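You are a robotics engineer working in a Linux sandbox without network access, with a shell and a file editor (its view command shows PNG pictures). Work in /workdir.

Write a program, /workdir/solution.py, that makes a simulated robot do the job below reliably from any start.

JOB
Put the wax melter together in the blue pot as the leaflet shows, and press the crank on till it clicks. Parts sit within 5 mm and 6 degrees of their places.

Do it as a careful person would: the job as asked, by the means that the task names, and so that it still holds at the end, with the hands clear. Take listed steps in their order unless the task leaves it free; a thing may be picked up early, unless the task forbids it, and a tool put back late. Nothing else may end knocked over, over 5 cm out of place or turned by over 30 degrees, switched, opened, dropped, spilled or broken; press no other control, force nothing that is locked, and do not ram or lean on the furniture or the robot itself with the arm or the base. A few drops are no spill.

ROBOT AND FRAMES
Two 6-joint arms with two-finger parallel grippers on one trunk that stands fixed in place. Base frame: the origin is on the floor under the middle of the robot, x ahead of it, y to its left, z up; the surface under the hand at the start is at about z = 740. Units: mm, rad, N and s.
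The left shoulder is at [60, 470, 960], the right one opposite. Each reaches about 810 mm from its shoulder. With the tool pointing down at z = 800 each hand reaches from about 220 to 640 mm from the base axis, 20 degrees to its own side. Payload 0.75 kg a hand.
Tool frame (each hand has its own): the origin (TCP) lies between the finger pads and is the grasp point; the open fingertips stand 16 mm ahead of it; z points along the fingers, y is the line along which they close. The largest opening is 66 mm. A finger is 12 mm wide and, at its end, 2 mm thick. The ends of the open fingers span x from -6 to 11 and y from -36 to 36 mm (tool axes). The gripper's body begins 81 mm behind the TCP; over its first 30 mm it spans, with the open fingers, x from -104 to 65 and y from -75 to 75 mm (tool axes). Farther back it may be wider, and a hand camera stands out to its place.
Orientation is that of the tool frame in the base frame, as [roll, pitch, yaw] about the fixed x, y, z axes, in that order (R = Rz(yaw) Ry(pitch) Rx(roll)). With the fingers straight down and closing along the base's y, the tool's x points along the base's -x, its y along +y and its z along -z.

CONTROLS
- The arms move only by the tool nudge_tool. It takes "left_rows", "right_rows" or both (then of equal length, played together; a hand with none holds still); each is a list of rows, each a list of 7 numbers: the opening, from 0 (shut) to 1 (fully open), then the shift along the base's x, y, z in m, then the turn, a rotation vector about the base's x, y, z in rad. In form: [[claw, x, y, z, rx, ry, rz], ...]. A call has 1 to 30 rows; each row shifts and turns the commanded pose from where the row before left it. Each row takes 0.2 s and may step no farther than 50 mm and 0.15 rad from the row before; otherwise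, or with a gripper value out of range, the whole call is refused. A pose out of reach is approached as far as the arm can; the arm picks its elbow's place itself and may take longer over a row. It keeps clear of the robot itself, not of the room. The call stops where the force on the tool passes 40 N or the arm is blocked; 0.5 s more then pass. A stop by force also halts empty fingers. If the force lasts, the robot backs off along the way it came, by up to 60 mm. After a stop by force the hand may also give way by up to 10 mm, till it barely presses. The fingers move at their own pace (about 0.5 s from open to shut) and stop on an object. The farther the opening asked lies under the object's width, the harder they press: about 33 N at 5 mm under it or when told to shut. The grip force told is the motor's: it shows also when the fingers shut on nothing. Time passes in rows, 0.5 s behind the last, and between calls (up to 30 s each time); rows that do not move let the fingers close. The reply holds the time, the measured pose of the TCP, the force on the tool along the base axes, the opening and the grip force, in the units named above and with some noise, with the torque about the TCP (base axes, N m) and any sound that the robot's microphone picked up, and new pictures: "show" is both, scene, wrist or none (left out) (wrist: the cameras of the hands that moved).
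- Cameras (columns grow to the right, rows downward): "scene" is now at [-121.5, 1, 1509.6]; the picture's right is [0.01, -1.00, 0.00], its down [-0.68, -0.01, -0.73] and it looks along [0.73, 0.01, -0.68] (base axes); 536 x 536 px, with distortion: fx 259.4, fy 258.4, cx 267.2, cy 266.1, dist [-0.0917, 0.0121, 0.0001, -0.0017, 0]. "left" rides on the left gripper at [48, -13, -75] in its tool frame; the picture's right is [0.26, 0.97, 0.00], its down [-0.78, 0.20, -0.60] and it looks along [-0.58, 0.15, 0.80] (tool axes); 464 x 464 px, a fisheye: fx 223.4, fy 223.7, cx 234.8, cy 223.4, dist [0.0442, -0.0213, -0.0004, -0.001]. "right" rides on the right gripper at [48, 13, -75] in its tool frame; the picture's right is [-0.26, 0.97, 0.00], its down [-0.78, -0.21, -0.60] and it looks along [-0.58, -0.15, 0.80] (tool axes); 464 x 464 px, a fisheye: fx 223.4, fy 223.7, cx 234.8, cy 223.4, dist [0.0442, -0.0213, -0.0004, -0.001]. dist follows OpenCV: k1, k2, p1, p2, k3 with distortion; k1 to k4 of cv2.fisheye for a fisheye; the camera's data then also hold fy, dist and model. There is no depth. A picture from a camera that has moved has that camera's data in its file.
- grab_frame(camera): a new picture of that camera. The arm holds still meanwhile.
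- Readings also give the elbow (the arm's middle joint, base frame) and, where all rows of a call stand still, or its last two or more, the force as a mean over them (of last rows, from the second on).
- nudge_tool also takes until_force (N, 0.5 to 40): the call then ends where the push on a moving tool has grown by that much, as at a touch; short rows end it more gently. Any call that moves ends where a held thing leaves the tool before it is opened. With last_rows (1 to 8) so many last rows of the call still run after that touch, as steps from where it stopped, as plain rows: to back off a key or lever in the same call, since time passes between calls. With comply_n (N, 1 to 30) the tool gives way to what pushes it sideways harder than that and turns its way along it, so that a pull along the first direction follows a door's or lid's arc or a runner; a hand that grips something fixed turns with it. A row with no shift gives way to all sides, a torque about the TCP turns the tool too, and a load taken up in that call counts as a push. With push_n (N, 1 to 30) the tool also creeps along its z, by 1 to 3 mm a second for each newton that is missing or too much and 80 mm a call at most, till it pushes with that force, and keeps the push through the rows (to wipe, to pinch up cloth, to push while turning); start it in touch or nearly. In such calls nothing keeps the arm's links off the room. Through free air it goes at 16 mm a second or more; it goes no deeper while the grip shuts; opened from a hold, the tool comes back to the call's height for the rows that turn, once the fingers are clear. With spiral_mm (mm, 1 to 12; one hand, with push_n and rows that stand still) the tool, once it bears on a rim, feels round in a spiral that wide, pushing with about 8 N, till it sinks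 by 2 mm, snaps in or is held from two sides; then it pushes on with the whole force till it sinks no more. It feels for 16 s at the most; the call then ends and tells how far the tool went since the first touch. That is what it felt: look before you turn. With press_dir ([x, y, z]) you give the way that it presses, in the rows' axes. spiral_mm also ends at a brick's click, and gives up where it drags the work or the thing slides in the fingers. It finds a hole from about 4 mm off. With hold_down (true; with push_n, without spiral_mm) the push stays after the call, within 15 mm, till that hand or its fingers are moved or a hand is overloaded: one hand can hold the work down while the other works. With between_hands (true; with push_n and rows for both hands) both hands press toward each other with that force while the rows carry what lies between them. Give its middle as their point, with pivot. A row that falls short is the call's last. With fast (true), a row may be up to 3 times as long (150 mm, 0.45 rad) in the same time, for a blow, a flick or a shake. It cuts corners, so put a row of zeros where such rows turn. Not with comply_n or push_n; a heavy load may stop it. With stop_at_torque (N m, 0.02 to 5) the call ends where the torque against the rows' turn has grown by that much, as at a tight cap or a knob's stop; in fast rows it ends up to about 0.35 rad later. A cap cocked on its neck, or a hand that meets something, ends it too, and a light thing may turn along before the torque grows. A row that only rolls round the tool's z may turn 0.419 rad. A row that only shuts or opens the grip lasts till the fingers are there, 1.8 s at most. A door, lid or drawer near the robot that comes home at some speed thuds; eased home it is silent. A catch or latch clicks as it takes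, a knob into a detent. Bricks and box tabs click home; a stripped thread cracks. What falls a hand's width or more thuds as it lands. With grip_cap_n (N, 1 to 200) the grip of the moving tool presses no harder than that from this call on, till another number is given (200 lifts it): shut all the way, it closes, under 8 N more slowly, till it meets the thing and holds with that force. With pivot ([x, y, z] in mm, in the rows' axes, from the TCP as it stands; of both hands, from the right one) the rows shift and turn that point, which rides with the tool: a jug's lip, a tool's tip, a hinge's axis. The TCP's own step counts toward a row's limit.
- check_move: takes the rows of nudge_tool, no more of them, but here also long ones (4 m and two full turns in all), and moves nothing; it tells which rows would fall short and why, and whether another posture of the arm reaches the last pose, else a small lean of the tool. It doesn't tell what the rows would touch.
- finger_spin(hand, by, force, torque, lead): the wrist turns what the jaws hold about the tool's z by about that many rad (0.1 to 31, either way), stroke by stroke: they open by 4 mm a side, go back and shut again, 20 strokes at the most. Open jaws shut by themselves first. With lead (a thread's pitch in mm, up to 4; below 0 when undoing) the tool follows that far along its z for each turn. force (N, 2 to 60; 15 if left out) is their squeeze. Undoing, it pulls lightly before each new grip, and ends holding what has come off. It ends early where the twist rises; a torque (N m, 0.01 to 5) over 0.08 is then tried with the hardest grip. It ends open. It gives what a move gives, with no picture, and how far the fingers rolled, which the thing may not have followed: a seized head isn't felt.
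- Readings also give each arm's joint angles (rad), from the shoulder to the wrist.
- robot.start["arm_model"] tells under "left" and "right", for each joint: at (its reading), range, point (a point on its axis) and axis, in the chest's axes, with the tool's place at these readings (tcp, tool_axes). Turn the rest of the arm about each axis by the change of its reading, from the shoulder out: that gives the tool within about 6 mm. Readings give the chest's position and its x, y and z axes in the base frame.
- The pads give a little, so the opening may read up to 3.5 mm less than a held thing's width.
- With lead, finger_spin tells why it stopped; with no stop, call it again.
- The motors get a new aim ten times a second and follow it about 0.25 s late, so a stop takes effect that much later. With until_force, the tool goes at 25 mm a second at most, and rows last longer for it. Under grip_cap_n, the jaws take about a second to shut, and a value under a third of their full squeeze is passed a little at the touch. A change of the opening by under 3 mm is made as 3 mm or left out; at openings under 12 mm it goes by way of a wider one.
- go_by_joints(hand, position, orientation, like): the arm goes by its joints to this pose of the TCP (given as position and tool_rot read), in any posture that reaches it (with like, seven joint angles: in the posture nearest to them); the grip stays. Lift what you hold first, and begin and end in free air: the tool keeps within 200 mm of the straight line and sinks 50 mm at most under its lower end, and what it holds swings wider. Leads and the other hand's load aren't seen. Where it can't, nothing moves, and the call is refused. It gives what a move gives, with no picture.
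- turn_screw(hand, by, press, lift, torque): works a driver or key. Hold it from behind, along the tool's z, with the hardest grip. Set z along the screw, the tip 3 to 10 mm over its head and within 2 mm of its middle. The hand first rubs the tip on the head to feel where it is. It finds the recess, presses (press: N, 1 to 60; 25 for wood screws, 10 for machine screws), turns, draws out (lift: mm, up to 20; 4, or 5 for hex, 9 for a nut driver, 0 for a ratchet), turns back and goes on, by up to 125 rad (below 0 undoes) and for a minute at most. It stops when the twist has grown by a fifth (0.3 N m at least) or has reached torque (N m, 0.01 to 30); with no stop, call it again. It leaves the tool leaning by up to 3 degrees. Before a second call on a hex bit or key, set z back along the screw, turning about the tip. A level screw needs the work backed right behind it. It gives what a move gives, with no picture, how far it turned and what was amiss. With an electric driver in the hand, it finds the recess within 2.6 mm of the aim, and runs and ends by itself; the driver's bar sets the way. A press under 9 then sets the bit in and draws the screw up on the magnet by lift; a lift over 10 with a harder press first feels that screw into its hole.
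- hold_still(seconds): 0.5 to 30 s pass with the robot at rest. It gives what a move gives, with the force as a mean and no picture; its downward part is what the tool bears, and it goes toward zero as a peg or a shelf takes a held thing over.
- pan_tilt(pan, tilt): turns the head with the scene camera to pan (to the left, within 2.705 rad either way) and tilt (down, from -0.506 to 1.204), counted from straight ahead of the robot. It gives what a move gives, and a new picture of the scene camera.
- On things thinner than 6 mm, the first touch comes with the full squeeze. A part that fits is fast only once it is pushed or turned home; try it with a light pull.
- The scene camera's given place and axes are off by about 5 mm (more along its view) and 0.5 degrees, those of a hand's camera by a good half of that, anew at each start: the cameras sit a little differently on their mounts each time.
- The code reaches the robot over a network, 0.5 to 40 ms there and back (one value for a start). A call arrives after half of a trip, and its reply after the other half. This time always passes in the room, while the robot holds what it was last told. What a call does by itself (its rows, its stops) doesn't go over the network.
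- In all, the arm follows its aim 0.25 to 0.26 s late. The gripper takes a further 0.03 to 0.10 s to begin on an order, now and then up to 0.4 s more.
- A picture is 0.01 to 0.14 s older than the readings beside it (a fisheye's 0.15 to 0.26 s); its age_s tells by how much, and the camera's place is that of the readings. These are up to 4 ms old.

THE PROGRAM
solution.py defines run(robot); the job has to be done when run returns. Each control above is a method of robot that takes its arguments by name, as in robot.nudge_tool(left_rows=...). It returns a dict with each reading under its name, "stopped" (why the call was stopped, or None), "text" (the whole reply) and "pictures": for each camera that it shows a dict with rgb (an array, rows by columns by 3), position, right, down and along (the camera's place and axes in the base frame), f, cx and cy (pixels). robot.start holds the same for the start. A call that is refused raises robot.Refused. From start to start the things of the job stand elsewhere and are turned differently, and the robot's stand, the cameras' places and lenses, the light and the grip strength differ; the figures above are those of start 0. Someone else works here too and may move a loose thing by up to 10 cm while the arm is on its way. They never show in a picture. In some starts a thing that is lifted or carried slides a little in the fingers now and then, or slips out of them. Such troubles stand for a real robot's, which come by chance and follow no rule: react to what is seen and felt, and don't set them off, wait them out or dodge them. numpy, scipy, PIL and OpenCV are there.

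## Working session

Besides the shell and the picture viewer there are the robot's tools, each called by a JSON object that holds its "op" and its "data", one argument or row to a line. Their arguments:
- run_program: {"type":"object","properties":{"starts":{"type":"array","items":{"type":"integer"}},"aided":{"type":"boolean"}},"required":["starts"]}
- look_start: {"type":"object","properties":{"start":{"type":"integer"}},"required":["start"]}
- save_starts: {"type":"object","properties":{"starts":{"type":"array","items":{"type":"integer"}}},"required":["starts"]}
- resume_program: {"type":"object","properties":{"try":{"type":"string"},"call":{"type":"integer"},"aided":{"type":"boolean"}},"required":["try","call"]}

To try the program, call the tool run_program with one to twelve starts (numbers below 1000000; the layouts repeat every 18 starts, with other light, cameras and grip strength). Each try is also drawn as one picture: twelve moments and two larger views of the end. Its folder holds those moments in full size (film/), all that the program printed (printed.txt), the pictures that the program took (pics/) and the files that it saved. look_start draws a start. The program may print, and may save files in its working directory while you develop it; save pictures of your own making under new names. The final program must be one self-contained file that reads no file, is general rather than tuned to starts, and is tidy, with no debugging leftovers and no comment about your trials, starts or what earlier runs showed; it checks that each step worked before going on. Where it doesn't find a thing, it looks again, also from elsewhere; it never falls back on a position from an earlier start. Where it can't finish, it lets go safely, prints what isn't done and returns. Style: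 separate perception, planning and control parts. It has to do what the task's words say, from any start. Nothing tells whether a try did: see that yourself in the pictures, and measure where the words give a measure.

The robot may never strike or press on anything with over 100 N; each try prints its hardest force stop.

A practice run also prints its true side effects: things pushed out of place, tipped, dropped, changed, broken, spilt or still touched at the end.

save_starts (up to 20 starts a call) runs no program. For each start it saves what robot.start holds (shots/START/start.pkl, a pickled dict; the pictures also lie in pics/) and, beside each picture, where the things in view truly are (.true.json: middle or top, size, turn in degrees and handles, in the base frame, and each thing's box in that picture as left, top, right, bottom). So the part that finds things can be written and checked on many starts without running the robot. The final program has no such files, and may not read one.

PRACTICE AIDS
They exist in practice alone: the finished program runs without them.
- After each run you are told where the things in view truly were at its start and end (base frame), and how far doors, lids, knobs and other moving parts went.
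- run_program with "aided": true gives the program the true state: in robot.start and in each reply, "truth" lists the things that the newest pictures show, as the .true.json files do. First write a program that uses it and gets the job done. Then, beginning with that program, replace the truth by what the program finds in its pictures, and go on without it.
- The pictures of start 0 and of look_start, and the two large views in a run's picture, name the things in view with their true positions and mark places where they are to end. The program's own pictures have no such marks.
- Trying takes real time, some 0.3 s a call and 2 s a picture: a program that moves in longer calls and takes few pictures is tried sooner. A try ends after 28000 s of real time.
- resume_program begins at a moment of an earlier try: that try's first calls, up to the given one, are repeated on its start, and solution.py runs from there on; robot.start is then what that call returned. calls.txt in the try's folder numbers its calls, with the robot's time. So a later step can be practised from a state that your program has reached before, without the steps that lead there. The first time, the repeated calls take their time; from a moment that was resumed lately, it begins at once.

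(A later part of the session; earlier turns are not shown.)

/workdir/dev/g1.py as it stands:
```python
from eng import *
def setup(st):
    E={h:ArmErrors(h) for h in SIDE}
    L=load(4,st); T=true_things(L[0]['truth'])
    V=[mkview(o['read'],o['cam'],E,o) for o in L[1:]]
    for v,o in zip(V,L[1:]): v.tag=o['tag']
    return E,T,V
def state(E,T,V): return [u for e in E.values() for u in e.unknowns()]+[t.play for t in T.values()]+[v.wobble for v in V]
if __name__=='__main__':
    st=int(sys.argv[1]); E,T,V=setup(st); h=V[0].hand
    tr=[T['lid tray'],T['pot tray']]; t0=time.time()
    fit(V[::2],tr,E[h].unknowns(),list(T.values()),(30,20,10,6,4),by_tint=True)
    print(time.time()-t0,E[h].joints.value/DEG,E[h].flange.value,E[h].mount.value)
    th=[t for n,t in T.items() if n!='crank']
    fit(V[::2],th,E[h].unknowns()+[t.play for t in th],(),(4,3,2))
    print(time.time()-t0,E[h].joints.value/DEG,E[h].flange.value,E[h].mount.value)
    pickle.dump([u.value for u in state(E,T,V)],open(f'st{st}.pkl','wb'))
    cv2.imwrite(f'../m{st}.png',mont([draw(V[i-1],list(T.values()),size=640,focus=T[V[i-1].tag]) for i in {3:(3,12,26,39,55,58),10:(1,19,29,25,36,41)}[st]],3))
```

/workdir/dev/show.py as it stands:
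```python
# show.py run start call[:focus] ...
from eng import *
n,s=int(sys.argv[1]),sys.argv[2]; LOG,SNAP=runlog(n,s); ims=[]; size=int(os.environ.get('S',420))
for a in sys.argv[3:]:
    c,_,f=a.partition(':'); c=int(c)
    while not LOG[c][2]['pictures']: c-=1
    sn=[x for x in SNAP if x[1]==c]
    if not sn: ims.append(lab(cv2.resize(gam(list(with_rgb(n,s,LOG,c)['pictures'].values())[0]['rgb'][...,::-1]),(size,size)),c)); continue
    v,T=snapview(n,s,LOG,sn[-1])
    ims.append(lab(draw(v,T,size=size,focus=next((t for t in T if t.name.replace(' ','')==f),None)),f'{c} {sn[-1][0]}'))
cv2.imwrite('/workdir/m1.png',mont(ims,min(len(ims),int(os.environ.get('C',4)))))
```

{"op": "run_program", "data": {
  "starts": [1,3,10],
  "aided": true
}}

```text
start 1: the program ran to its end; ended at 865 s after 517 calls; force stops 0; side effects: none; picture: runs/008_start1/film.png
truly, at the start (base frame, mm): water pot middle [459.0, -23.0, 807.0], turned -129.0 degrees; trivet middle [328.0, 242.0, 751.0], turned -90.0 degrees; wax pot middle [466.0, 306.0, 791.0], turned -90.0 degrees; stirrer middle [289.0, -265.0, 820.0], turned -92.0 degrees; melter lid middle [427.0, -280.0, 766.0], turned -92.0 degrees; wax strainer middle [479.0, 177.0, 760.0], turned -166.0 degrees; stopper middle [313.0, 352.0, 755.0], turned -90.0 degrees; dial thermometer middle [285.0, -355.0, 784.0], turned -92.0 degrees; crank middle [437.0, -391.0, 762.0], turned -92.0 degrees; stirrer block middle [287.0, -294.0, 760.0], turned -92.0 degrees; pot tray middle [398.0, 270.0, 746.0], turned -90.0 degrees; lid tray middle [382.0, -313.0, 746.0], turned -92.0 degrees
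truly, at the end (base frame, mm): water pot middle [308.0, -21.0, 807.0], turned -128.0 degrees; wax pot middle [300.0, -12.0, 807.0], turned -146.0 degrees; melter lid middle [315.0, -24.0, 871.0], turned -130.0 degrees; stopper middle [323.0, 15.0, 875.0], turned 176.0 degrees; dial thermometer middle [274.0, -42.0, 848.0], turned -123.0 degrees; crank middle [281.0, 8.0, 914.0], turned -135.0 degrees; stirrer block middle [287.0, -296.0, 760.0], turned -92.0 degrees; lid tray middle [382.0, -313.0, 746.0], turned -92.0 degrees; pot tray middle [398.0, 270.0, 746.0], turned -90.0 degrees
214 lowered lid False off 0.3,1.0,15.9,-0.2,-0.2,0.1
232 lowered lid False off 0.2,1.0,16.5,-0.3,0.1,-0.1
278 Trouble: the pot is no longer where it was
434 ! ['heard: snap']
464 Trouble: the pot is no longer where it was
486 Trouble: a place is out of the left arm's reach
499 Trouble: the fingers have not closed on the crank
508 Trouble: the pot is no longer where it was
516 Trouble: the pot is no longer where it was
516 Stopped, as the pot is no longer where it was. Not put in: nothing
517 clock 865.4 cpu 113 wall 836

start 3: the program ran to its end; ended at 728 s after 430 calls; force stops 0; side effects: none; picture: runs/008_start3/film.png
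truly, at the start (base frame, mm): water pot middle [478.0, -15.0, 807.0], turned 67.0 degrees; trivet middle [370.0, 259.0, 751.0], turned -96.0 degrees; wax pot middle [513.0, 309.0, 791.0], turned -96.0 degrees; stirrer middle [343.0, -265.0, 820.0], turned -93.0 degrees; melter lid middle [481.0, -282.0, 766.0], turned -93.0 degrees; wax strainer middle [488.0, 199.0, 760.0], turned 138.0 degrees; stopper middle [366.0, 370.0, 755.0], turned -96.0 degrees; dial thermometer middle [339.0, -356.0, 784.0], turned -93.0 degrees; crank middle [465.0, -377.0, 753.0], turned -130.0 degrees; pot tray middle [442.0, 280.0, 746.0], turned -96.0 degrees; stirrer block middle [342.0, -295.0, 760.0], turned -93.0 degrees; lid tray middle [436.0, -315.0, 746.0], turned -93.0 degrees
truly, at the end (base frame, mm): water pot middle [322.0, -13.0, 807.0], turned 66.0 degrees; wax pot middle [334.0, -17.0, 807.0], turned -148.0 degrees; stirrer middle [334.0, -18.0, 835.0], turned -115.0 degrees; melter lid middle [316.0, -10.0, 870.0], turned 65.0 degrees; wax strainer middle [320.0, -49.0, 855.0], turned 54.0 degrees; stopper middle [320.0, -49.0, 876.0], turned -161.0 degrees; dial thermometer middle [350.0, 17.0, 848.0], turned 64.0 degrees; crank middle [357.0, -32.0, 914.0], turned 61.0 degrees; stirrer block middle [341.0, -296.0, 760.0], turned -93.0 degrees; lid tray middle [436.0, -315.0, 746.0], turned -93.0 degrees; pot tray middle [442.0, 280.0, 746.0], turned -96.0 degrees
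283 Trouble: the fingers have not closed on the stopper
291 Trouble: the stopper is no longer where it was
416 ! ['heard: snap']
425 Trouble: the crank does not sit in its place
429 Trouble: no arm can move the crank to its place
429 Trouble: no arm can move the crank to its place
429 Trouble: no arm can move the crank to its place
429 Trouble: no arm can move the crank to its place
429 Stopped, as no arm can move the crank to its place. Not put in: crank
430 clock 728.0 cpu 101 wall 687

start 10: the program ran to its end; ended at 797 s after 481 calls; force stops 0; side effects: none; picture: runs/008_start10/film.png
truly, at the start (base frame, mm): water pot middle [495.0, -13.0, 807.0], turned 129.0 degrees; trivet middle [378.0, 242.0, 751.0], turned -90.0 degrees; wax pot middle [516.0, 306.0, 791.0], turned -90.0 degrees; stirrer middle [326.0, -268.0, 820.0], turned -90.0 degrees; melter lid middle [465.0, -278.0, 766.0], turned -90.0 degrees; wax strainer middle [493.0, 195.0, 760.0], turned -142.0 degrees; stopper middle [363.0, 352.0, 755.0], turned -90.0 degrees; dial thermometer middle [327.0, -359.0, 784.0], turned -90.0 degrees; crank middle [480.0, -388.0, 762.0], turned -90.0 degrees; stirrer block middle [326.0, -298.0, 760.0], turned -90.0 degrees; pot tray middle [448.0, 270.0, 746.0], turned -90.0 degrees; lid tray middle [421.0, -313.0, 746.0], turned -90.0 degrees
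truly, at the end (base frame, mm): water pot middle [321.0, -9.0, 807.0], turned 134.0 degrees; wax pot middle [329.0, -2.0, 807.0], turned -122.0 degrees; melter lid middle [314.0, -14.0, 870.0], turned 133.0 degrees; wax strainer middle [351.0, -26.0, 855.0], turned -158.0 degrees; stopper middle [352.0, -26.0, 874.0], turned -121.0 degrees; dial thermometer middle [301.0, 28.0, 848.0], turned 126.0 degrees; crank middle [480.0, -388.0, 762.0], turned -90.0 degrees; stirrer block middle [325.0, -300.0, 760.0], turned -90.0 degrees; lid tray middle [421.0, -313.0, 746.0], turned -90.0 degrees; pot tray middle [448.0, 270.0, 746.0], turned -90.0 degrees
214 lowered lid False off 1.8,-2.0,50.1,0.7,-1.0,0.0
223 lowered lid False off 0.2,-4.0,50.4,0.5,-0.3,-0.1
233 lowered lid False off 1.2,-2.9,50.0,0.6,-0.8,-0.1
242 lowered lid False off 1.2,-4.1,50.3,0.5,-0.4,-0.3
253 lowered lid False off 2.5,-2.4,50.2,0.6,-0.4,-0.3
261 lowered lid False off 1.4,-3.7,50.1,0.6,-0.7,-0.1
261 Trouble: the lid does not go in
432 Trouble: the pot is no longer where it was
454 Trouble: a place is out of the left arm's reach
463 Trouble: the thermometer has turned
472 Trouble: the fingers have not closed on the thermometer
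480 Trouble: the thermometer has turned
480 Stopped, as the thermometer has turned. Not put in: crank
481 clock 796.7 cpu 91 wall 745
```

```bash
cd /workdir && grep -v '  \. ' runs/008_start1/trace.txt | cut -c1-150 | awk '$1>=44' | head -150
```

```text
44   seek lid 0.79 (414.0,-282.0,744.7 y-2.5 t0.2) T[408.0,-279.3,744 y-2 t0]
44   seek stirrer 0.64 (295.0,-267.8,750.4 y178.0 t0.6) T[289.0,-265.0,749 y-2 t0]
44   seek thermometer 0.64 (290.0,-357.6,749.0 y0.0 t1.8) T[285.0,-355.0,748 y-2 t1]
44   dial (290.0,-357.6,749.0 y-3.6 t1.8) T[285.0,-355.0,748 y-2 t1]
44   seek crank 0.81 (469.8,-394.5,743.9 y-2.2 t0.1) T[463.0,-391.9,744 y-2 t0]
48   seek pot 0.66 (457.0,-18.9,741.6 y-38.8 t0.1) T[450.5,-16.1,740 y-39 t0]
48 found pot (451.2,-13.9,740.3 y-38.3 t0.1) T[450.5,-16.1,740 y-39 t0]
48 found wax pot (465.6,309.5,744.4 y-0.1 t0.0) T[466.0,306.0,744 y0 t0]
48 found trivet (327.0,245.2,744.1 y0.0 t0.0) T[328.0,242.0,744 y0 t0]
48 found strainer (479.0,180.0,744.0 y-0.1 t0.0) T[479.0,177.0,744 y-76 t0]
48 found stopper (311.7,355.8,744.0 y-0.1 t0.0) T[313.0,352.0,744 y0 t0]
48 found lid (411.5,-278.3,744.4 y-1.6 t0.0) T[408.0,-279.3,744 y-2 t0]
48 found stirrer (292.2,-264.8,750.1 y178.6 t0.3) T[289.0,-265.0,749 y-2 t0]
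48 found thermometer (288.4,-354.7,749.3 y-2.9 t2.2) T[285.0,-355.0,748 y-2 t1]
48 found crank (468.4,-390.1,744.1 y-1.8 t0.0) T[463.0,-391.9,744 y-2 t0]
48 found block (291.4,-294.9,744.5 y-1.6 t0.1) T[287.0,-294.0,744 y-2 t0]
48 left 1.1,0.4,-0.7,-3.7,1.2,-3.2 -1.3,0.2,-0.1
48 right 1.8,-0.1,0.3,-3.4,-2.5,-1.2 -1.4,0.3,-1.0
48 PLAN pot right cost 2.4 lean 0 q 1.20,0.66,1.37,0.06,1.16,-0.17 goal (299.2,-13.9,740.3 y-38.3 t0.1)
52   see pot 0.60 (450.9,-12.7,741.2 y-38.8 t0.3) T[450.5,-16.1,740 y-39 t0]
57 grip -> 2.2 31.1
69   seek pot 0.67 (299.6,-13.7,740.8 y-36.1 t0.3) T[299.3,-14.2,740 y-38 t0]
69   see pot 0.67 (299.3,-13.9,741.3 y-35.7 t0.8) T[299.3,-14.2,740 y-38 t0]
70 PLAN trivet left cost 1.8 lean 0 q 1.12,0.92,1.10,0.06,1.11,-1.00 goal (299.3,-13.9,746.3 y-35.7 t0.0)
74   see pot 0.60 (299.5,-11.3,738.3 y-38.6 t0.3) T[299.3,-14.2,740 y-38 t0]
80   see trivet 0.84 (327.8,245.5,745.0 y-0.2 t0.3) T[328.0,242.0,744 y0 t0]
85 grip -> 9.2 30.8
90 held trivet 0.90 shift -0.1,0.3,-0.1 turn 0.2,0.0,-0.1 (300.7,-9.0,838.3 y-38.5 t0.4) T[301.0,-12.0,836 y-38 t1]
94 enter True off 0.5,-0.6,-6.5
99 lowered trivet True off 1.1,-1.1,2.5,-0.4,-0.1,0.2
108   see pot 0.65 (300.6,-11.2,738.2 y-38.0 t0.9) T[299.3,-14.2,740 y-38 t0]
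108   see trivet 0.70 (300.5,-12.2,745.4 y-38.3 t0.3) T[300.0,-15.0,745 y-38 t0]
108 CHECK trivet -0.3
108 PLAN wax pot left cost 2.7 lean 0 q 1.20,0.70,1.21,0.06,1.22,-0.17 goal (300.3,-11.2,758.2 y-53.0 t0.0)
113   see pot 0.63 (298.8,-11.2,741.3 y-39.7 t0.4) T[299.3,-14.2,740 y-38 t0]
113   see trivet 0.78 (300.0,-12.2,745.9 y-38.2 t0.6) T[300.0,-15.0,745 y-38 t0]
118   see wax pot 0.68 (465.0,309.6,745.7 y-0.1 t0.4) T[466.0,306.0,744 y0 t0]
123 grip -> 2.2 31.1
128 held wax pot 0.76 shift -1.0,-0.4,-0.4 turn 1.2,-0.5,1.1 (296.3,-13.5,842.6 y-55.8 t1.4) T[298.0,-16.0,839 y-57 t2]
133 enter True off -0.2,-1.4,-6.3
139 enter True off -0.6,1.4,-5.8
140 lowered wax pot True off 0.5,-0.5,-0.1,-0.1,-0.1,0.2
148   see pot 0.50 (298.2,-10.5,740.4 y-38.1 t0.4) T[299.3,-14.2,740 y-38 t0]
148   see wax pot 0.75 (298.7,-10.1,761.1 y-53.6 t0.3) T[299.0,-13.0,760 y-55 t0]
148 CHECK wax pot 0.0
149 PLAN stirrer right cost 0.9 lean 0 q 1.06,0.65,1.14,0.06,1.39,0.47 goal (298.7,-10.1,765.1 y141.5 t0.0)
153   see stirrer 0.74 (291.8,-264.6,749.7 y178.2 t0.2) T[289.0,-265.0,749 y-2 t0]
158 grip -> 7.0 31.2
163 held stirrer 0.67 shift -1.4,-0.2,0.8 turn -0.1,0.4,2.0 (296.7,-9.4,807.3 y139.6 t0.5) T[297.0,-10.0,807 y-39 t0]
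163   see pot 0.57 (301.4,-12.1,737.8 y-37.1 t1.2) T[299.3,-14.2,740 y-38 t0]
163   see wax pot 0.60 (299.0,-13.0,759.4 y-52.7 t0.8) T[299.0,-13.0,760 y-55 t0]
167 enter True off -1.2,-0.5,-6.6
169 lowered stirrer True off 0.4,2.7,1.3,0.3,-0.2,0.1
177   see pot 0.55 (301.5,-12.1,737.6 y-37.5 t0.8) T[299.3,-14.2,740 y-38 t0]
177   see wax pot 0.61 (298.7,-13.0,760.2 y-53.2 t0.1) T[299.0,-13.0,760 y-55 t0]
177   see stirrer 0.71 (298.5,-12.7,763.9 y146.8 t0.7) T[299.0,-12.0,764 y-34 t0]
177 CHECK stirrer 2.7
177 PLAN lid right cost 1.0 lean 0 q 1.05,0.64,1.17,0.06,1.37,0.69 goal (298.8,-13.1,848.2 y-36.0 t0.0)
181   see pot 0.51 (301.5,-12.0,740.4 y-38.7 t0.7) T[299.3,-14.2,740 y-38 t0]
181   see wax pot 0.61 (298.3,-12.6,761.7 y-53.7 t0.5) T[299.0,-13.0,760 y-55 t0]
181   see stirrer 0.73 (298.8,-12.3,764.9 y146.9 t0.4) T[299.0,-12.0,764 y-34 t0]
186   see lid 0.82 (411.5,-277.3,744.2 y-1.6 t0.3) T[408.0,-279.3,744 y-2 t0]
191 grip -> 18.8 31.6
195 held lid 0.69 shift 0.6,0.8,0.2 turn -0.1,-0.4,-0.3 (295.6,-9.0,924.7 y-36.3 t0.3) T[295.6,-9.6,922 y-45 t0]
200 enter True off -0.8,-0.2,-8.0
214 enter False off 0.2,0.9,-1.6
214 PRINT lowered lid False off 0.3,1.0,15.9,-0.2,-0.2,0.1
217 held lid 0.69 shift -0.0,0.4,0.2 turn 0.8,-2.8,1.2 (300.5,-10.9,923.5 y-38.4 t2.6) T[298.8,-11.3,918 y-46 t3]
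221 enter True off -0.6,-0.1,-7.4
232 enter False off 0.1,0.9,-1.0
232 PRINT lowered lid False off 0.2,1.0,16.5,-0.3,0.1,-0.1
235 held lid 0.70 shift 0.2,-0.3,-0.2 turn 0.0,-3.3,0.8 (300.7,-11.4,924.6 y-38.0 t3.1) T[299.6,-12.6,918 y-45 t3]
240 enter True off -0.2,-0.3,-7.6
246 enter True off 0.9,0.2,-8.2
249 enter True off -0.4,0.4,-4.4
250 lowered lid True off -0.3,0.4,0.2,0.2,0.0,-0.1
258   see pot 0.45 (302.7,-11.2,742.8 y-37.5 t0.7) T[299.3,-14.2,740 y-38 t0]
258   see wax pot 0.66 (299.5,-11.8,761.6 y-53.3 t0.3) T[300.0,-12.0,760 y-55 t0]
258   see lid 0.72 (300.8,-10.7,849.3 y-41.2 t0.4) T[300.9,-11.3,848 y-42 t0]
258 CHECK lid -5.2
259 PLAN lid left cost 0.0 lean 0 q 1.09,0.73,1.01,0.07,1.39,0.01 goal (300.8,-10.7,849.3 y-36.0 t0.4)
263   see pot 0.47 (301.5,-11.4,738.4 y-39.6 t0.5) T[299.3,-14.2,740 y-38 t0]
263   see wax pot 0.55 (297.3,-11.1,759.6 y-53.9 t0.7) T[300.0,-12.0,760 y-55 t0]
263   see lid 0.78 (300.3,-8.3,848.3 y-42.0 t0.3) T[300.9,-11.3,848 y-42 t0]
269 grip -> 18.8 31.3
278   see pot 0.00 (291.0,-21.9,740.0 y-39.6 t0.0) T[299.3,-14.2,740 y-38 t0]
278   see wax pot 0.00 (286.8,-21.6,760.0 y-53.9 t0.0) T[300.0,-12.0,760 y-55 t0]
278   see lid 0.00 (290.1,-18.4,848.0 y-36.7 t0.0) T[300.9,-11.3,848 y-42 t0]
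278 PRINT Trouble: the pot is no longer where it was
285   seek lid 0.73 (301.1,-10.4,849.6 y-41.2 t0.4) T[300.9,-11.3,848 y-42 t0]
285   see pot 0.52 (298.8,-13.6,741.8 y-37.7 t0.8) T[299.3,-14.2,740 y-38 t0]
285   see wax pot 0.66 (299.1,-12.2,762.6 y-57.8 t1.0) T[300.0,-12.0,760 y-55 t0]
285   see lid 0.73 (301.0,-10.5,849.8 y-41.2 t0.7) T[300.9,-11.3,848 y-42 t0]
285 PLAN lid right cost 0.1 lean 0 q 1.06,0.65,1.15,0.06,1.38,-0.05 goal (300.6,-12.1,850.5 y-38.5 t0.0)
289   see pot 0.49 (299.1,-13.5,741.6 y-37.0 t0.6) T[299.3,-14.2,740 y-38 t0]
289   see wax pot 0.73 (299.8,-12.0,762.0 y-57.8 t0.2) T[300.0,-12.0,760 y-55 t0]
289   see lid 0.73 (300.7,-10.5,849.4 y-41.2 t0.4) T[300.9,-11.3,848 y-42 t0]
293   see pot 0.52 (298.5,-14.2,742.3 y-36.7 t0.1) T[299.3,-14.2,740 y-38 t0]
293   see wax pot 0.72 (299.6,-12.0,762.4 y-57.8 t0.2) T[300.0,-12.0,760 y-55 t0]
293   see lid 0.72 (300.6,-10.4,849.4 y-41.3 t0.3) T[300.9,-11.3,848 y-42 t0]
298 grip -> 18.8 31.7
302 held lid 0.77 shift 0.2,0.1,-0.2 turn -0.1,-0.3,-0.1 (298.3,-13.6,922.2 y-38.2 t0.1) T[298.2,-14.0,920 y-39 t0]
306 enter True off 0.6,1.0,-5.7
311 enter True off 0.9,1.8,-6.1
314 enter True off -0.0,0.2,-7.2
315 lowered lid True off 0.8,0.5,-0.7,0.0,-0.1,0.0
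323   see pot 0.50 (298.1,-13.5,742.6 y-36.6 t0.5) T[299.3,-14.2,740 y-38 t0]
323   see wax pot 0.73 (299.6,-12.0,762.4 y-58.9 t0.3) T[300.0,-12.0,760 y-56 t0]
323   see lid 0.70 (300.7,-11.9,849.6 y-39.3 t0.3) T[300.4,-11.8,848 y-40 t0]
323   see lid 0.70 (300.7,-11.9,849.6 y-39.3 t0.3) T[300.4,-11.8,848 y-40 t0]
323 CHECK lid -1.3
324 PLAN strainer left cost 3.3 lean 0 q 1.04,0.68,1.15,0.06,1.30,-0.86 goal (322.2,14.4,841.0 y-68.0 t0.0)
329   see strainer 0.80 (478.9,180.3,745.4 y-0.1 t0.3) T[479.0,177.0,744 y-77 t0]
335 grip -> 38.9 31.2
340 held strainer 0.73 shift 0.0,0.2,-0.6 turn 0.6,0.8,-0.0 (323.0,15.2,879.2 y-67.9 t1.0) T[323.0,12.0,878 y-144 t0]
340   see pot 0.56 (298.9,-12.1,740.3 y-37.7 t0.2) T[299.3,-14.2,740 y-38 t0]
340   see wax pot 0.59 (300.3,-8.9,761.6 y-59.3 t0.6) T[300.0,-12.0,760 y-56 t0]
340   see lid 0.79 (300.6,-9.7,848.7 y-39.1 t0.1) T[300.4,-11.8,848 y-40 t0]
340   see lid 0.79 (300.6,-9.7,848.7 y-39.1 t0.1) T[300.4,-11.8,848 y-40 t0]
343 enter True off 1.0,-1.9,-4.6
345 lowered strainer True off 1.5,-0.1,0.4,-0.2,-0.1,0.0
354   see pot 0.54 (297.9,-11.4,740.6 y-38.1 t0.4) T[299.3,-14.2,740 y-38 t0]
354   see wax pot 0.48 (299.5,-9.3,761.6 y-59.6 t0.2) T[300.0,-12.0,760 y-56 t0]
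354   see lid 0.83 (300.6,-9.8,848.7 y-40.2 t0.2) T[300.4,-12.8,848 y-40 t0]
354   see lid 0.83 (300.6,-9.8,848.7 y-40.2 t0.2) T[300.4,-12.8,848 y-40 t0]
354   see strainer 0.76 (323.4,16.8,839.8 y-70.2 t0.2) T[324.0,14.0,839 y-146 t0]
354 CHECK strainer 0.0
354 PLAN stopper left cost 2.5 lean 0 q 1.03,0.66,1.14,0.06,1.33,-1.16 goal (323.4,16.9,863.3 y-99.8 t0.0)
359   see stopper 0.81 (312.0,355.6,744.5 y-0.1 t0.0) T[313.0,352.0,744 y0 t0]
364 grip -> 12.6 30.4
369 held stopper 0.62 shift -1.0,0.4,1.0 turn -0.1,-0.5,0.0 (323.0,16.2,888.9 y-100.0 t0.3) T[323.0,14.0,889 y-100 t0]
369   see pot 0.56 (298.9,-12.3,740.0 y-38.0 t0.3) T[299.3,-14.2,740 y-38 t0]
369   see wax pot 0.44 (300.5,-9.1,761.0 y-59.5 t0.3) T[300.0,-12.0,760 y-56 t0]
369   see lid 0.81 (300.8,-10.1,848.3 y-40.0 t0.1) T[300.4,-12.8,848 y-40 t0]
369   see lid 0.81 (300.8,-10.1,848.3 y-40.0 t0.1) T[300.4,-12.8,848 y-40 t0]
369   see strainer 0.69 (323.6,16.6,839.6 y-70.0 t0.3) T[324.0,14.0,839 y-146 t0]
372 enter True off 0.7,-0.5,-5.2
373 lowered stopper True off 0.7,-0.8,0.8,-0.4,-0.1,-0.1
381   see pot 0.55 (298.8,-11.7,740.7 y-38.0 t0.1) T[299.3,-14.2,740 y-38 t0]
381   see wax pot 0.49 (300.1,-9.1,761.7 y-59.7 t0.1) T[300.0,-12.0,760 y-56 t0]
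381   see lid 0.81 (300.7,-9.8,848.8 y-40.2 t0.0) T[300.4,-12.8,848 y-40 t0]
381   see lid 0.81 (300.7,-9.8,848.8 y-40.2 t0.0) T[300.4,-12.8,848 y-40 t0]
381   see stopper 0.74 (324.3,16.4,865.0 y-100.5 t0.2) T[324.0,14.0,864 y-100 t0]
381 CHECK stopper 0.0
382 PLAN thermometer right cost 1.3 lean 0 q 1.07,0.53,1.38,0.06,1.27,0.51 goal (275.6,-39.6,813.8 y-39.8 t0.0)
386   see thermometer 0.67 (290.6,-358.5,748.0 y-3.0 t3.2) T[285.0,-356.0,748 y-2 t2]
386   dial (290.6,-358.5,748.0 y3.8 t3.2) T[285.0,-356.0,748 y-2 t2]
391 grip -> 28.6 30.9
396 held thermometer 0.57 shift -0.6,-0.1,0.8 turn -0.7,1.9,-0.0 (272.7,-39.8,889.7 y-40.0 t2.2) T[274.0,-38.0,889 y-46 t4]
396   dial (272.7,-39.8,889.7 y-47.4 t2.2) T[274.0,-38.0,889 y-46 t4]
```

```bash
cd /workdir && cat > dev/tr.sh <<'EOF'
#!/bin/bash
# tr.sh run start from to [all]
f=$(ls -d /workdir/runs/$(printf %03d $1)_*start$2)/trace.txt
if [ "$5" = all ]; then cat $f; else grep -v '  \. ' $f; fi | awk -v a=$3 -v b=$4 '$1>=a && $1<=b' | uniq | cut -c1-${W:-135}
EOF
chmod +x dev/tr.sh; dev/tr.sh 8 1 397 465 | grep -v -E 'see (wax|lid)'; dev/tr.sh 8 1 269 278 all | grep '  \. '; cd dev; S=390 C=4 python3 show.py 8 1 69:pot 177:pot 177:stirrer 195 278 386:thermometer 396:thermometer 445
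```

```text
400 enter True off -0.5,-0.8,-5.9
404 lowered thermometer True off -0.3,0.8,-2.1,0.1,0.0,0.1
413   see pot 0.50 (298.4,-14.2,742.1 y-36.7 t0.2) T[299.3,-14.2,740 y-38 t0]
413   see thermometer 0.64 (275.7,-43.1,814.3 y-35.8 t0.6) T[275.0,-43.0,813 y-34 t0]
413   dial (275.7,-43.1,814.3 y-37.0 t0.6) T[275.0,-43.0,813 y-34 t0]
413 CHECK thermometer 1.2
413 PLAN crank right cost 1.8 lean 0 q 1.05,0.62,1.12,0.06,1.45,1.24 goal (301.1,-12.3,897.6 y-38.2 t0.0)
418   see crank 0.77 (468.5,-389.3,744.2 y-1.7 t0.2) T[463.0,-391.9,744 y-2 t0]
423 grip -> 18.2 30.6
427 held crank 0.30 shift 1.3,-0.1,1.5 turn -0.0,-0.2,0.3 (296.6,-11.0,923.2 y-38.1 t0.1) T[295.3,-11.4,922 y-31 t0]
427   see pot 0.41 (300.0,-14.0,741.7 y-36.6 t0.8) T[299.3,-14.2,740 y-38 t0]
427   see thermometer 0.68 (276.4,-41.0,813.2 y-37.0 t2.3) T[275.0,-43.0,813 y-34 t0]
430 enter True off 1.1,0.3,-5.7
434 PRINT ! ['heard: snap']
434 lowered crank True off 1.7,0.5,-0.5,0.5,-0.9,0.2
443   see pot 0.47 (300.1,-14.1,740.3 y-36.3 t0.4) T[299.3,-14.2,740 y-38 t0]
443   see crank 0.68 (300.1,-11.9,897.6 y-29.1 t0.3) T[299.5,-12.0,896 y-30 t0]
443 CHECK crank 8.1
444 PLAN crank left cost 0.8 lean 0 q 1.09,0.72,0.95,0.06,1.47,-0.01 goal (300.1,-11.9,897.6 y-37.2 t0.3)
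448   see pot 0.47 (300.9,-13.6,741.1 y-39.1 t0.8) T[299.3,-14.2,740 y-38 t0]
448   see crank 0.66 (298.8,-9.7,897.5 y-30.7 t0.4) T[299.5,-12.0,896 y-30 t0]
455 grip -> 18.5 30.5
464   see pot 0.00 (290.4,-24.1,740.0 y-39.1 t0.0) T[299.3,-14.2,740 y-38 t0]
464   see crank 0.00 (289.0,-20.8,896.0 y-38.7 t0.0) T[299.1,-11.7,896 y-46 t0]
464 PRINT Trouble: the pot is no longer where it was
270    . l slide<drag at 302.4,-12.0,892.6 e 0.2,0.4,-0.8 eq 1,1,0,-3,1,-1 bias -2,3,-8,-2,7,-3 F -1,3,-3 w 18.2
271    . l slide<settle at 302.5,-12.0,892.6 e 0.3,0.4,0.1 eq 0,-3,4,-3,-4,1 bias -2,3,-8,-1,8,-3 F -1,1,-1 w 18.2
272    . l let_go<drag at 302.3,-11.7,892.8 e -0.2,0.3,0.2 eq -1,-0,-0,3,2,1 bias -2,3,-8,-1,8,-3 F -5,7,-1 w 18.2
274    . l slide<let_go at 302.2,-9.8,933.7 e -0.1,0.9,0.9 eq 0,-4,4,-3,-0,-2 bias -2,4,-9,-1,8,-3 F 1,-1,-3 w 32.2
275    . r swing<travel at 334.0,-506.7,808.9 e 2.7,0.1,1.7 eq 0,0,-10,3,9,-5 bias 0,6,-7,-1,2,3 F 2,1,2 w 66.1
277    . r swing<travel at 332.1,-435.6,807.6 e 0.8,-0.9,0.5 eq -6,-1,-1,4,-1,-6 bias 2,6,-6,-2,2,4 F 3,-0,-1 w 66.1
```

View /workdir/m1.png

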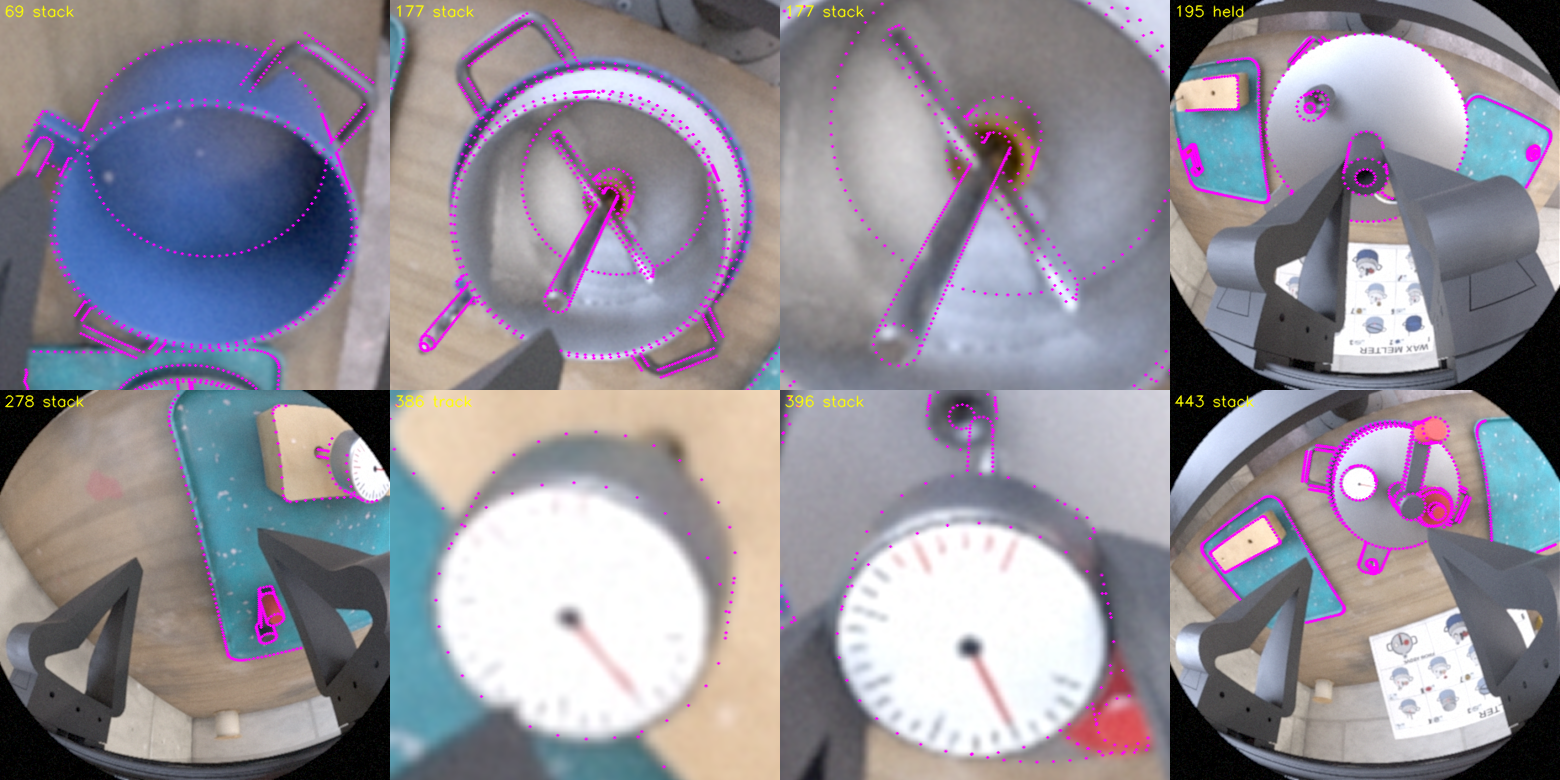

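```bash
cd /workdir && dev/tr.sh 8 10 170 300 | grep -v -E 'see (pot|wax)' | head -42; dev/tr.sh 8 10 192 214 all | grep '  \. '; cat dev/dims.py | head -60
```

```text
173 held stirrer 0.73 shift -1.8,0.8,0.9 turn 0.3,0.5,-0.1 (334.4,-1.1,809.0 y-135.2 t0.6) T[331.0,-1.0,809 y46 t1]
177 enter True off -0.4,-0.5,-4.4
179 lowered stirrer True off 0.9,2.0,-0.6,0.1,-0.2,0.0
187   see stirrer 0.65 (333.8,-0.6,764.2 y-135.8 t3.4) T[329.0,-2.0,764 y45 t0]
187 CHECK stirrer 0.7
187 PLAN lid right cost 1.2 lean 0 q 1.06,0.74,1.00,-0.04,1.40,1.32 goal (332.6,-2.1,848.7 y-136.6 t0.0)
191   see stirrer 0.55 (334.8,-0.9,764.6 y-135.9 t5.0) T[329.0,-2.0,764 y45 t0]
196   see lid 0.89 (448.1,-279.2,744.3 y-0.5 t0.1) T[446.0,-278.0,744 y0 t0]
201 grip -> 18.8 33.6
206 held lid 0.58 shift 0.0,-0.4,0.2 turn 0.1,-2.0,-1.0 (330.1,-12.2,924.0 y-134.8 t2.1) T[325.7,-12.0,921 y-128 t2]
213 enter True off 0.4,-0.1,-5.8
214 enter False off 1.7,-2.0,32.6
214 PRINT lowered lid False off 1.8,-2.0,50.1,0.7,-1.0,0.0
217 held lid 0.59 shift 0.1,0.1,-0.2 turn 0.0,0.0,-1.0 (331.0,-10.9,925.2 y-135.5 t0.0) T[327.2,-11.4,925 y-130 t0]
222 enter True off 1.4,0.9,-4.2
223 enter False off 0.1,-4.0,32.9
223 PRINT lowered lid False off 0.2,-4.0,50.4,0.5,-0.3,-0.1
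226 held lid 0.58 shift -0.1,-0.0,0.3 turn 0.0,-0.0,0.1 (329.9,-10.3,927.0 y-136.3 t0.5) T[326.2,-10.4,926 y-130 t1]
232 enter True off -0.1,0.2,-4.9
233 enter False off 1.1,-2.8,32.5
233 PRINT lowered lid False off 1.2,-2.9,50.0,0.6,-0.8,-0.1
236 held lid 0.58 shift 0.1,0.0,-0.3 turn -0.1,-0.0,-0.1 (329.8,-10.1,930.6 y-135.8 t0.5) T[326.2,-10.4,930 y-130 t0]
241 enter True off 0.4,0.2,-4.0
242 enter False off 1.1,-4.0,32.8
242 PRINT lowered lid False off 1.2,-4.1,50.3,0.5,-0.4,-0.3
245 held lid 0.58 shift -0.0,0.1,-0.1 turn -0.0,0.0,0.1 (329.1,-11.8,925.4 y-136.5 t0.1) T[325.5,-11.7,925 y-131 t0]
252 enter True off 1.5,0.7,-5.5
253 enter False off 2.4,-2.4,32.7
253 PRINT lowered lid False off 2.5,-2.4,50.2,0.6,-0.4,-0.3
256 held lid 0.57 shift 0.0,0.1,0.2 turn -0.1,-0.0,-0.6 (331.2,-10.7,924.0 y-135.8 t0.0) T[327.5,-10.7,924 y-131 t0]
260 enter True off 0.8,0.3,-5.3
261 enter False off 1.3,-3.7,32.6
261 PRINT lowered lid False off 1.4,-3.7,50.1,0.6,-0.7,-0.1
261 PRINT Trouble: the lid does not go in
268 lowered lid True off 0.2,-0.5,-0.1,-0.1,-0.1,0.1
271 PLAN lid right cost 1.3 lean 0 q 1.06,0.73,1.02,-0.03,1.39,2.36 goal (332.5,-1.7,848.4 y-136.2 t0.0)
278   see stirrer 0.69 (331.7,-2.2,764.3 y-134.8 t0.6) T[329.0,-2.0,764 y45 t0]
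283   see lid 0.84 (448.4,-279.4,744.5 y4.4 t0.2) T[446.1,-278.7,744 y5 t0]
288 grip -> 18.8 33.3
293 held lid 0.85 shift -0.2,-0.4,-0.0 turn 0.3,-0.5,1.2 (332.6,-2.5,922.5 y-137.2 t0.7) T[329.7,-1.8,922 y-136 t0]
192    . r swing<travel at 476.2,-259.0,939.7 e -0.6,-1.4,-0.5 eq -1,1,0,-3,5,0 bias -1,2,2,0,-2,2 F 6,4,-0 w 66.0
193    . r slide<travel at 477.5,-259.1,832.5 e 0.7,-1.5,0.7 eq -3,-2,0,-2,1,-2 bias -1,2,2,0,-2,2 F 2,0,3 w 66.0
195    . r swing<travel at 413.0,-292.5,831.4 e -1.1,0.5,-0.4 eq 2,2,-1,1,5,6 bias -1,2,2,0,-4,0 F 6,5,-2 w 66.0
198    . r slide<pick at 445.6,-276.2,830.9 e -0.2,-1.1,-0.4 eq -3,2,-1,3,5,-4 bias -1,1,3,-0,-5,1 F -6,-3,1 w 40.0
199    . r slide<pick at 445.9,-275.8,803.1 e 0.2,-0.7,0.9 eq -2,-2,1,0,1,3 bias -0,2,2,-0,-5,1 F 1,1,3 w 40.0
200    . r slide<settle at 446.3,-275.6,789.4 e 0.5,-0.5,1.1 eq -2,-2,-1,0,3,2 bias -0,2,3,-0,-6,1 F 2,0,3 w 40.0
202    . r slide<put_in at 444.9,-276.4,821.4 e -1.4,-0.7,-3.9 eq 0,10,-1,-1,4,0 bias -0,-2,3,-0,-7,1 F 0,1,-7 w 18.8
203    . r slide<travel at 443.2,-276.5,969.4 e -1.7,-0.1,-0.3 eq 1,0,1,1,7,-3 bias -0,-2,3,-0,-9,1 F -0,1,-6 w 18.8
205    . r swing<travel at 332.7,-12.8,968.9 e -0.8,0.6,-0.8 eq 2,-1,5,-1,-5,-4 bias -1,-1,1,0,-7,2 F -7,-13,-5 w 18.0
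208    . r slide<settle at 331.9,-12.5,952.5 e -2.0,0.7,-2.2 eq 5,-5,16,-2,-14,0 bias -2,-0,-7,1,-0,2 F -0,0,2 w 18.0
209    . r creep<settle at 333.0,-13.4,952.6 e -0.4,-0.2,-2.2 eq 0,5,-2,0,4,1 bias -2,-2,-7,0,-0,2 F 1,4,-4 w 18.0
210    . r creep<settle at 334.6,-11.9,956.3 e 1.2,1.2,1.5 eq -0,-3,0,-2,-9,-1 bias -2,-1,-7,0,-0,2 F 8,14,0 w 18.0
211    . r creep<settle at 333.7,-13.0,956.1 e 0.3,0.1,1.3 eq 0,-4,3,-1,-5,-1 bias -2,-1,-7,0,1,2 F -3,-5,-2 w 18.0
212    . r creep<enter at 333.5,-13.3,952.0 e 0.0,-0.3,2.2 eq -0,-4,-1,-0,2,-1 bias -2,-1,-7,0,1,2 F -2,-3,-0 w 18.0
213    . r creep<enter at 334.0,-12.7,945.0 e 0.3,-0.0,1.2 eq -0,-0,-3,-1,3,0 bias -2,-1,-7,0,1,2 F -4,-7,-2 w 18.0
214    . r slide<sink at 337.7,-5.4,943.5 e 2.3,2.4,8.5 eq -0,-8,-14,-3,-1,-0 bias -2,-1,-7,0,1,2 F -3,-7,1 w 18.0
from g1 import *
def shapes(n,P):
    g=type('P',(),P)
    if n=='tray': return [Rim(g.hx,g.hy,g.r,g.z)]
    if n=='block': return [box((-g.hx,g.hx),(-g.hy,g.hy),(0,g.z),()),Rim(g.hx,g.hy,g.r,g.z)]
    if n=='pot': return [Turned([(0,0),(g.R0,0),(g.R,g.H),(g.R-2,g.H),(g.Ri,3),(0,3)]),Turned([(g.pr,g.b1),(g.pr,g.ph),(g.pt,135),(0,135)],shift(g.px)),box((g.R,g.bx),(-g.by,g.by),(g.b0,g.b1),(0,1,2))]+[rod((-20,s*g.hy,g.hz),(20,s*g.hy,g.hz),g.hr) for s in(-1,1)]+[rod((x,s*72,g.hz),(x,s*98,g.hz),g.hr) for s in(-1,1) for x in(-g.hx,g.hx)]
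    if n=='trivet': return [Turned([(g.R,0),(g.R,g.H),(g.Ri,g.H),(g.Ri,0)]),box((-g.w,g.w),(-64,64),(g.b0,g.b1),(1,3))]
    if n=='wax pot': return [Turned([(0,0),(g.R0,0),(g.R,g.f0),(g.F,g.f0),(g.F,g.f1),(g.R,g.f1),(g.R,g.H),(g.Ri,g.H),(g.Ri,2),(0,2)]),Turned([(g.br0,2),(g.br,g.bh),(g.bi,g.bh),(g.bb,g.bz)])]
    if n=='stirrer': return [Turned([(0,0),(g.r,0),(g.r,g.H),(0,g.H)]),box((-g.t,g.t),(4,g.L),(g.z0,g.z1),(1,2,3)),box((-g.t,g.t),(-g.L,-4),(g.z0,g.z1),(0,1,3))]
    if n=='lid': return [Turned([(0,0),(50,0),(50,g.z-2),(g.R,g.z-2),(g.R,g.z),(0,g.z)]),Turned([(g.hr,g.z),(g.hr,g.H),(g.hi,g.H),(g.hi,g.z)]),Turned([(g.pr,g.z),(g.pr,g.z+.01)],shift(y=g.py)),Turned([(g.br,g.z),(g.br,g.bh),(g.bi,g.bh),(2.5,g.bh-4)],shift(y=g.by)),prism([(63,-g.w),(g.L-g.c,-g.w),(g.L,g.c-g.w),(g.L,g.w-g.c),(g.L-g.c,g.w),(63,g.w)],g.z-2,g.z,range(5)),Turned([(g.tr,g.z),(g.tr,g.z+.01)],shift(g.px))]
    if n=='strainer': return [Turned([(0,0),(g.r0,0),(g.r,g.c),(g.r,g.z),(g.R,g.z),(g.R,g.H),(g.m,g.H),(g.ri,g.zi),(g.ri,2),(0,2)])]
    if n=='stopper': return [Turned([(0,0),(g.r0,0),(g.r,g.z0),(g.R,g.z0),(g.R,g.z1),(g.k,g.z1),(g.k,g.H),(0,g.H)])]
    if n=='thermometer': return [Turned([(0,0),(g.r,0),(g.r,g.z),(g.R,g.z),(g.R,g.H),(g.f,g.H),(0,g.H)])]
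    if n=='crank': return [Turned([(0,10),(4,10),(g.m,0),(g.R,0),(g.R,g.H),(0,g.H)]),box((g.L,-9),(-g.w,g.w),(g.z0,g.z1),(0,2,3)),Turned([(g.k0,g.z1),(g.k1,g.kz),(g.k2,g.kh),(0,g.kh)],shift(g.kx))]
D={'tray':dict(hx=150,hy=125,r=25,z=12),'block':dict(hx=27.5,hy=85,r=6,z=32),
'pot':dict(R0=73,R=74.5,H=85,Ri=72,pr=4,ph=131,pt=2.5,px=88,bx=97,by=8,b0=60,b1=72,hy=106,hz=71,hr=3.5,hx=28),
'trivet':dict(R=68.5,H=15,Ri=64,w=5,b0=0,b1=15),
'wax pot':dict(R0=60,R=60,f0=58,f1=60,F=70.5,H=95,Ri=58,br0=13,br=14,bh=25,bi=11,bb=5,bz=18),
'stirrer':dict(r=4,H=142,t=1,L=47,z0=30,z1=45),
'lid':dict(R=64,z=12,hr=10,H=45,hi=4.8,pr=16,py=35,br=6.5,bh=24,bi=4.5,by=-39,w=13,L=102,c=6,tr=5.5,px=88),
'strainer':dict(r0=12,r=14.5,c=3,z=20,R=20,H=32,m=15,ri=12,zi=29),
'stopper':dict(r0=10,r=11.5,z0=8,z1=11,R=17,k=6.5,H=22),
'thermometer':dict(r=2,z=59,R=15,H=71,f=13.5),
'crank':dict(m=6,R=10,H=20,L=-61,w=6,z0=0,z1=9,k0=7,k1=7,kz=29,k2=4,kh=36,kx=-55)}
def score(V,t,T):
    s=w=0
    for o in outlines_of(V,[t],T):
        line=o.pixels[:,None]+np.array([-.6,.6])[:,None]*o.across[:,None]
        c=o.view.colours(line); g=length(c[:,0]-c[:,1])**0.7
        s+=(g*o.weight).sum(); w+=o.weight.sum()
    return s/w
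def dimfit(V,t,T,P,reach,keys):
    """Gauss-Newton on dimensions; the slope of each sample is taken to the nearest sample of the changed shape"""
    t.solids=shapes(t.name,P); OL=outlines_of(V,[t],T)
    J=[];r=[];w=[]
    for o in OL: o.match(reach)
    def allcurves(o,solids):
        pose=o.view.seen_pose(t); cs=[c for s in solids for c in s.edges(inverse(pose)[:3,3])]; return pose,cs
    cols=[]
    for k in keys:
        S=shapes(t.name,dict(P,**{k:P[k]+0.003})); col=[]
        for o in OL:
            pose,cs=allcurves(o,S); _,c0=allcurves(o,t.solids); d=np.zeros(len(o))
            if len(cs)==len(c0):
              for ci in np.unique(o.curve):
                if len(cs[ci])!=len(c0[ci]) or np.allclose(cs[ci],c0[ci],atol=1e-7,rtol=0): continue
                m=o.curve==ci; idx=cKDTree(c0[ci][:,:3]).query(o.points[m])[1]
                d[m]=((o.view.pixels(apply(pose,cs[ci][idx,:3]))-o.pixels[m])*o.across[m]).sum(1)/0.003
            col.append(d)
        cols.append(np.concatenate(col))
    J=np.array(cols).T; r=np.concatenate([o.misses() for o in OL]); w=np.concatenate([o.trust for o in OL]); st=np.zeros(len(keys)); tol=max(.35*reach,.6)
    for _ in range(5):
        W=w/(1+((r+J@st)/tol)**2)**1.5/tol**2; H=(J.T*W)@J+np.eye(len(keys))*3; st=-np.linalg.solve(H,(J.T*W)@r)
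    for k,x in zip(keys,st): P[k]+=x
    t.solids=shapes(t.name,P)
    return np.sqrt(np.diag(np.linalg.inv(H)))
if __name__=='__main__':
    st=int(sys.argv[1]); E,T,V=setup(st); h=V[0].hand
    for u,v in zip(state(E,T,V),pickle.load(open(f'st{st}.pkl','rb'))): u.value=v
    for t in T.values(): t.solids=shapes(t.name,D[t.name])
```

```bash
cd /workdir/dev; S=390 C=4 python3 show.py 8 10 185:waxpot 187:waxpot 189:waxpot 191:waxpot 278:waxpot 206 ; ./tr.sh 8 3 272 300 all | grep -v -E 'see (pot|wax|lid)' | head -34; ./tr.sh 8 3 375 426 | grep -v -E 'see (pot|wax|lid|thermo)'
```

```text
273    . l swing<travel at 386.2,399.5,809.0 e -0.0,-0.5,0.9 eq 3,-5,5,-4,-7,5 bias 2,-3,12,-3,-16,1 F 1,-0,-4 w 65.9
274   see stopper 0.78 (373.4,366.4,744.2 y-0.7 t0.2) T[366.0,370.0,744 y-6 t0]
276    . l slide<pick at 376.7,364.3,810.3 e -0.4,-1.0,0.4 eq 4,-5,7,-3,-11,8 bias 1,-3,10,-3,-11,-1 F -2,2,-0 w 33.9
277    . l slide<pick at 374.9,364.9,788.6 e -2.2,-0.4,1.0 eq 2,-8,10,3,-4,1 bias 0,0,6,-3,-10,-1 F -1,-1,2 w 33.9
278    . l slide<settle at 377.6,363.8,775.7 e 0.5,-1.4,2.2 eq 2,-9,5,5,-7,-4 bias 0,3,5,-4,-8,-1 F -5,0,2 w 33.9
279    . l creep<settle at 379.4,364.5,776.1 e 2.4,-0.6,2.5 eq -1,-7,-1,2,-5,-7 bias 0,5,5,-4,-8,0 F -0,0,2 w 33.9
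280    . l creep<settle at 378.1,364.9,774.6 e 1.1,-0.4,1.0 eq 1,-2,-1,-3,-2,3 bias 0,5,5,-4,-8,-0 F 1,1,2 w 33.9
281    . l creep<settle at 378.1,364.9,774.6 e 1.0,-0.4,1.0 eq 0,-3,0,0,-3,-1 bias 0,5,5,-4,-8,-0 F 0,0,1 w 33.9
282    . l creep<settle at 378.1,364.9,774.6 e 1.0,-0.4,1.0 eq 0,-3,0,0,-3,-1 bias 0,5,5,-4,-8,-0 F 1,-1,1 w 33.9
283 grip -> 0.0 25.7
283 PRINT Trouble: the fingers have not closed on the stopper
284    . l let_go<recover at 375.9,365.0,773.0 e -0.3,-0.3,-0.1 eq 0,1,-1,4,2,1 bias 0,5,5,-4,-8,-0 F -0,-1,0 w 0.0
286    . l slide<let_go at 375.5,364.3,812.4 e -0.5,-0.3,-0.7 eq -1,4,-4,6,7,-6 bias 0,4,6,-4,-10,-0 F -1,-0,-4 w 14.0
286 PLAN stopper left cost 3.8 lean 4 q 1.10,0.93,0.64,0.01,1.55,-0.70 goal (322.7,-53.2,863.3 y-85.4 t0.0)
287    . l swing<travel at 368.4,330.3,809.7 e 1.0,-0.4,1.3 eq 0,-3,-2,-2,0,-1 bias 0,5,6,-4,-10,-0 F -5,2,2 w 14.0
290    . l swing<travel at 385.5,400.7,808.5 e -1.4,0.7,-0.0 eq -1,-3,5,-2,-0,1 bias 0,6,5,-3,-10,-1 F 6,-2,-3 w 65.5
291   see stopper 0.03 (365.7,371.6,744.2 y-0.7 t0.1) T[358.0,314.0,744 y-2 t0]
291 PRINT Trouble: the stopper is no longer where it was
292    . l swing<travel at 296.5,293.6,966.1 e 1.0,-0.7,1.1 eq 3,2,-7,-4,3,5 bias -1,5,7,-2,-10,-2 F 1,1,-3 w 65.5
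294    . l swing<travel at 254.2,476.7,965.5 e 1.6,1.1,0.5 eq -4,10,-8,-2,4,-4 bias 0,1,10,-2,-11,-1 F 5,-0,2 w 65.5
295   seek stopper 0.80 (364.0,310.1,743.9 y-0.0 t0.0) T[358.0,314.0,744 y-2 t0]
295 PLAN stopper left cost 3.6 lean 4 q 1.10,0.93,0.64,0.01,1.55,-0.70 goal (322.7,-53.2,863.3 y-70.4 t0.0)
296    . l swing<travel at 384.9,338.3,808.9 e -0.5,-1.0,0.9 eq 2,-3,-0,3,3,-6 bias -0,2,10,-3,-12,1 F -5,3,2 w 65.5
298    . l swing<travel at 347.5,278.3,807.7 e -2.0,1.4,-0.3 eq -2,-5,9,5,-4,-10 bias 0,3,6,-4,-11,5 F 5,-2,-3 w 65.5
299   see stopper 0.78 (364.5,310.2,743.8 y-0.0 t0.1) T[358.0,314.0,744 y-2 t0]
375   see crank 0.76 (491.3,-395.2,755.2 y9.7 t89.9) T[465.0,-377.0,741 y-40 t88]
380 grip -> 15.2 33.3
385 held crank 0.75 shift -2.2,1.6,-0.5 turn 0.8,4.9,-0.7 (490.2,-350.2,773.1 y1.2 t5.0) T[491.0,-344.5,772 y1 t2]
390 lowered crank True off 1.6,0.5,1.5,0.5,-0.4,-0.3
393 PLAN crank right cost 1.7 lean 0 q 1.06,0.67,1.05,-0.04,1.40,-1.18 goal (337.4,-19.9,896.0 y155.3 t0.0)
398   see crank 0.80 (491.0,-351.3,745.7 y-1.7 t0.4) T[493.0,-345.5,744 y-1 t0]
403 grip -> 18.3 33.4
407 held crank 0.51 shift 2.1,0.5,-0.2 turn -2.3,-10.8,2.6 (335.0,-20.1,924.7 y152.8 t10.4) T[332.7,-18.6,923 y149 t1]
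410 enter True off 0.4,0.3,-5.5
416 PRINT ! ['heard: snap']
416 lowered crank True off -7.6,3.4,-5.3,1.6,2.9,-1.2
425   see crank 0.36 (331.2,-18.0,895.3 y151.9 t0.7) T[334.3,-19.4,895 y151 t1]
425 PRINT Trouble: the crank does not sit in its place
```

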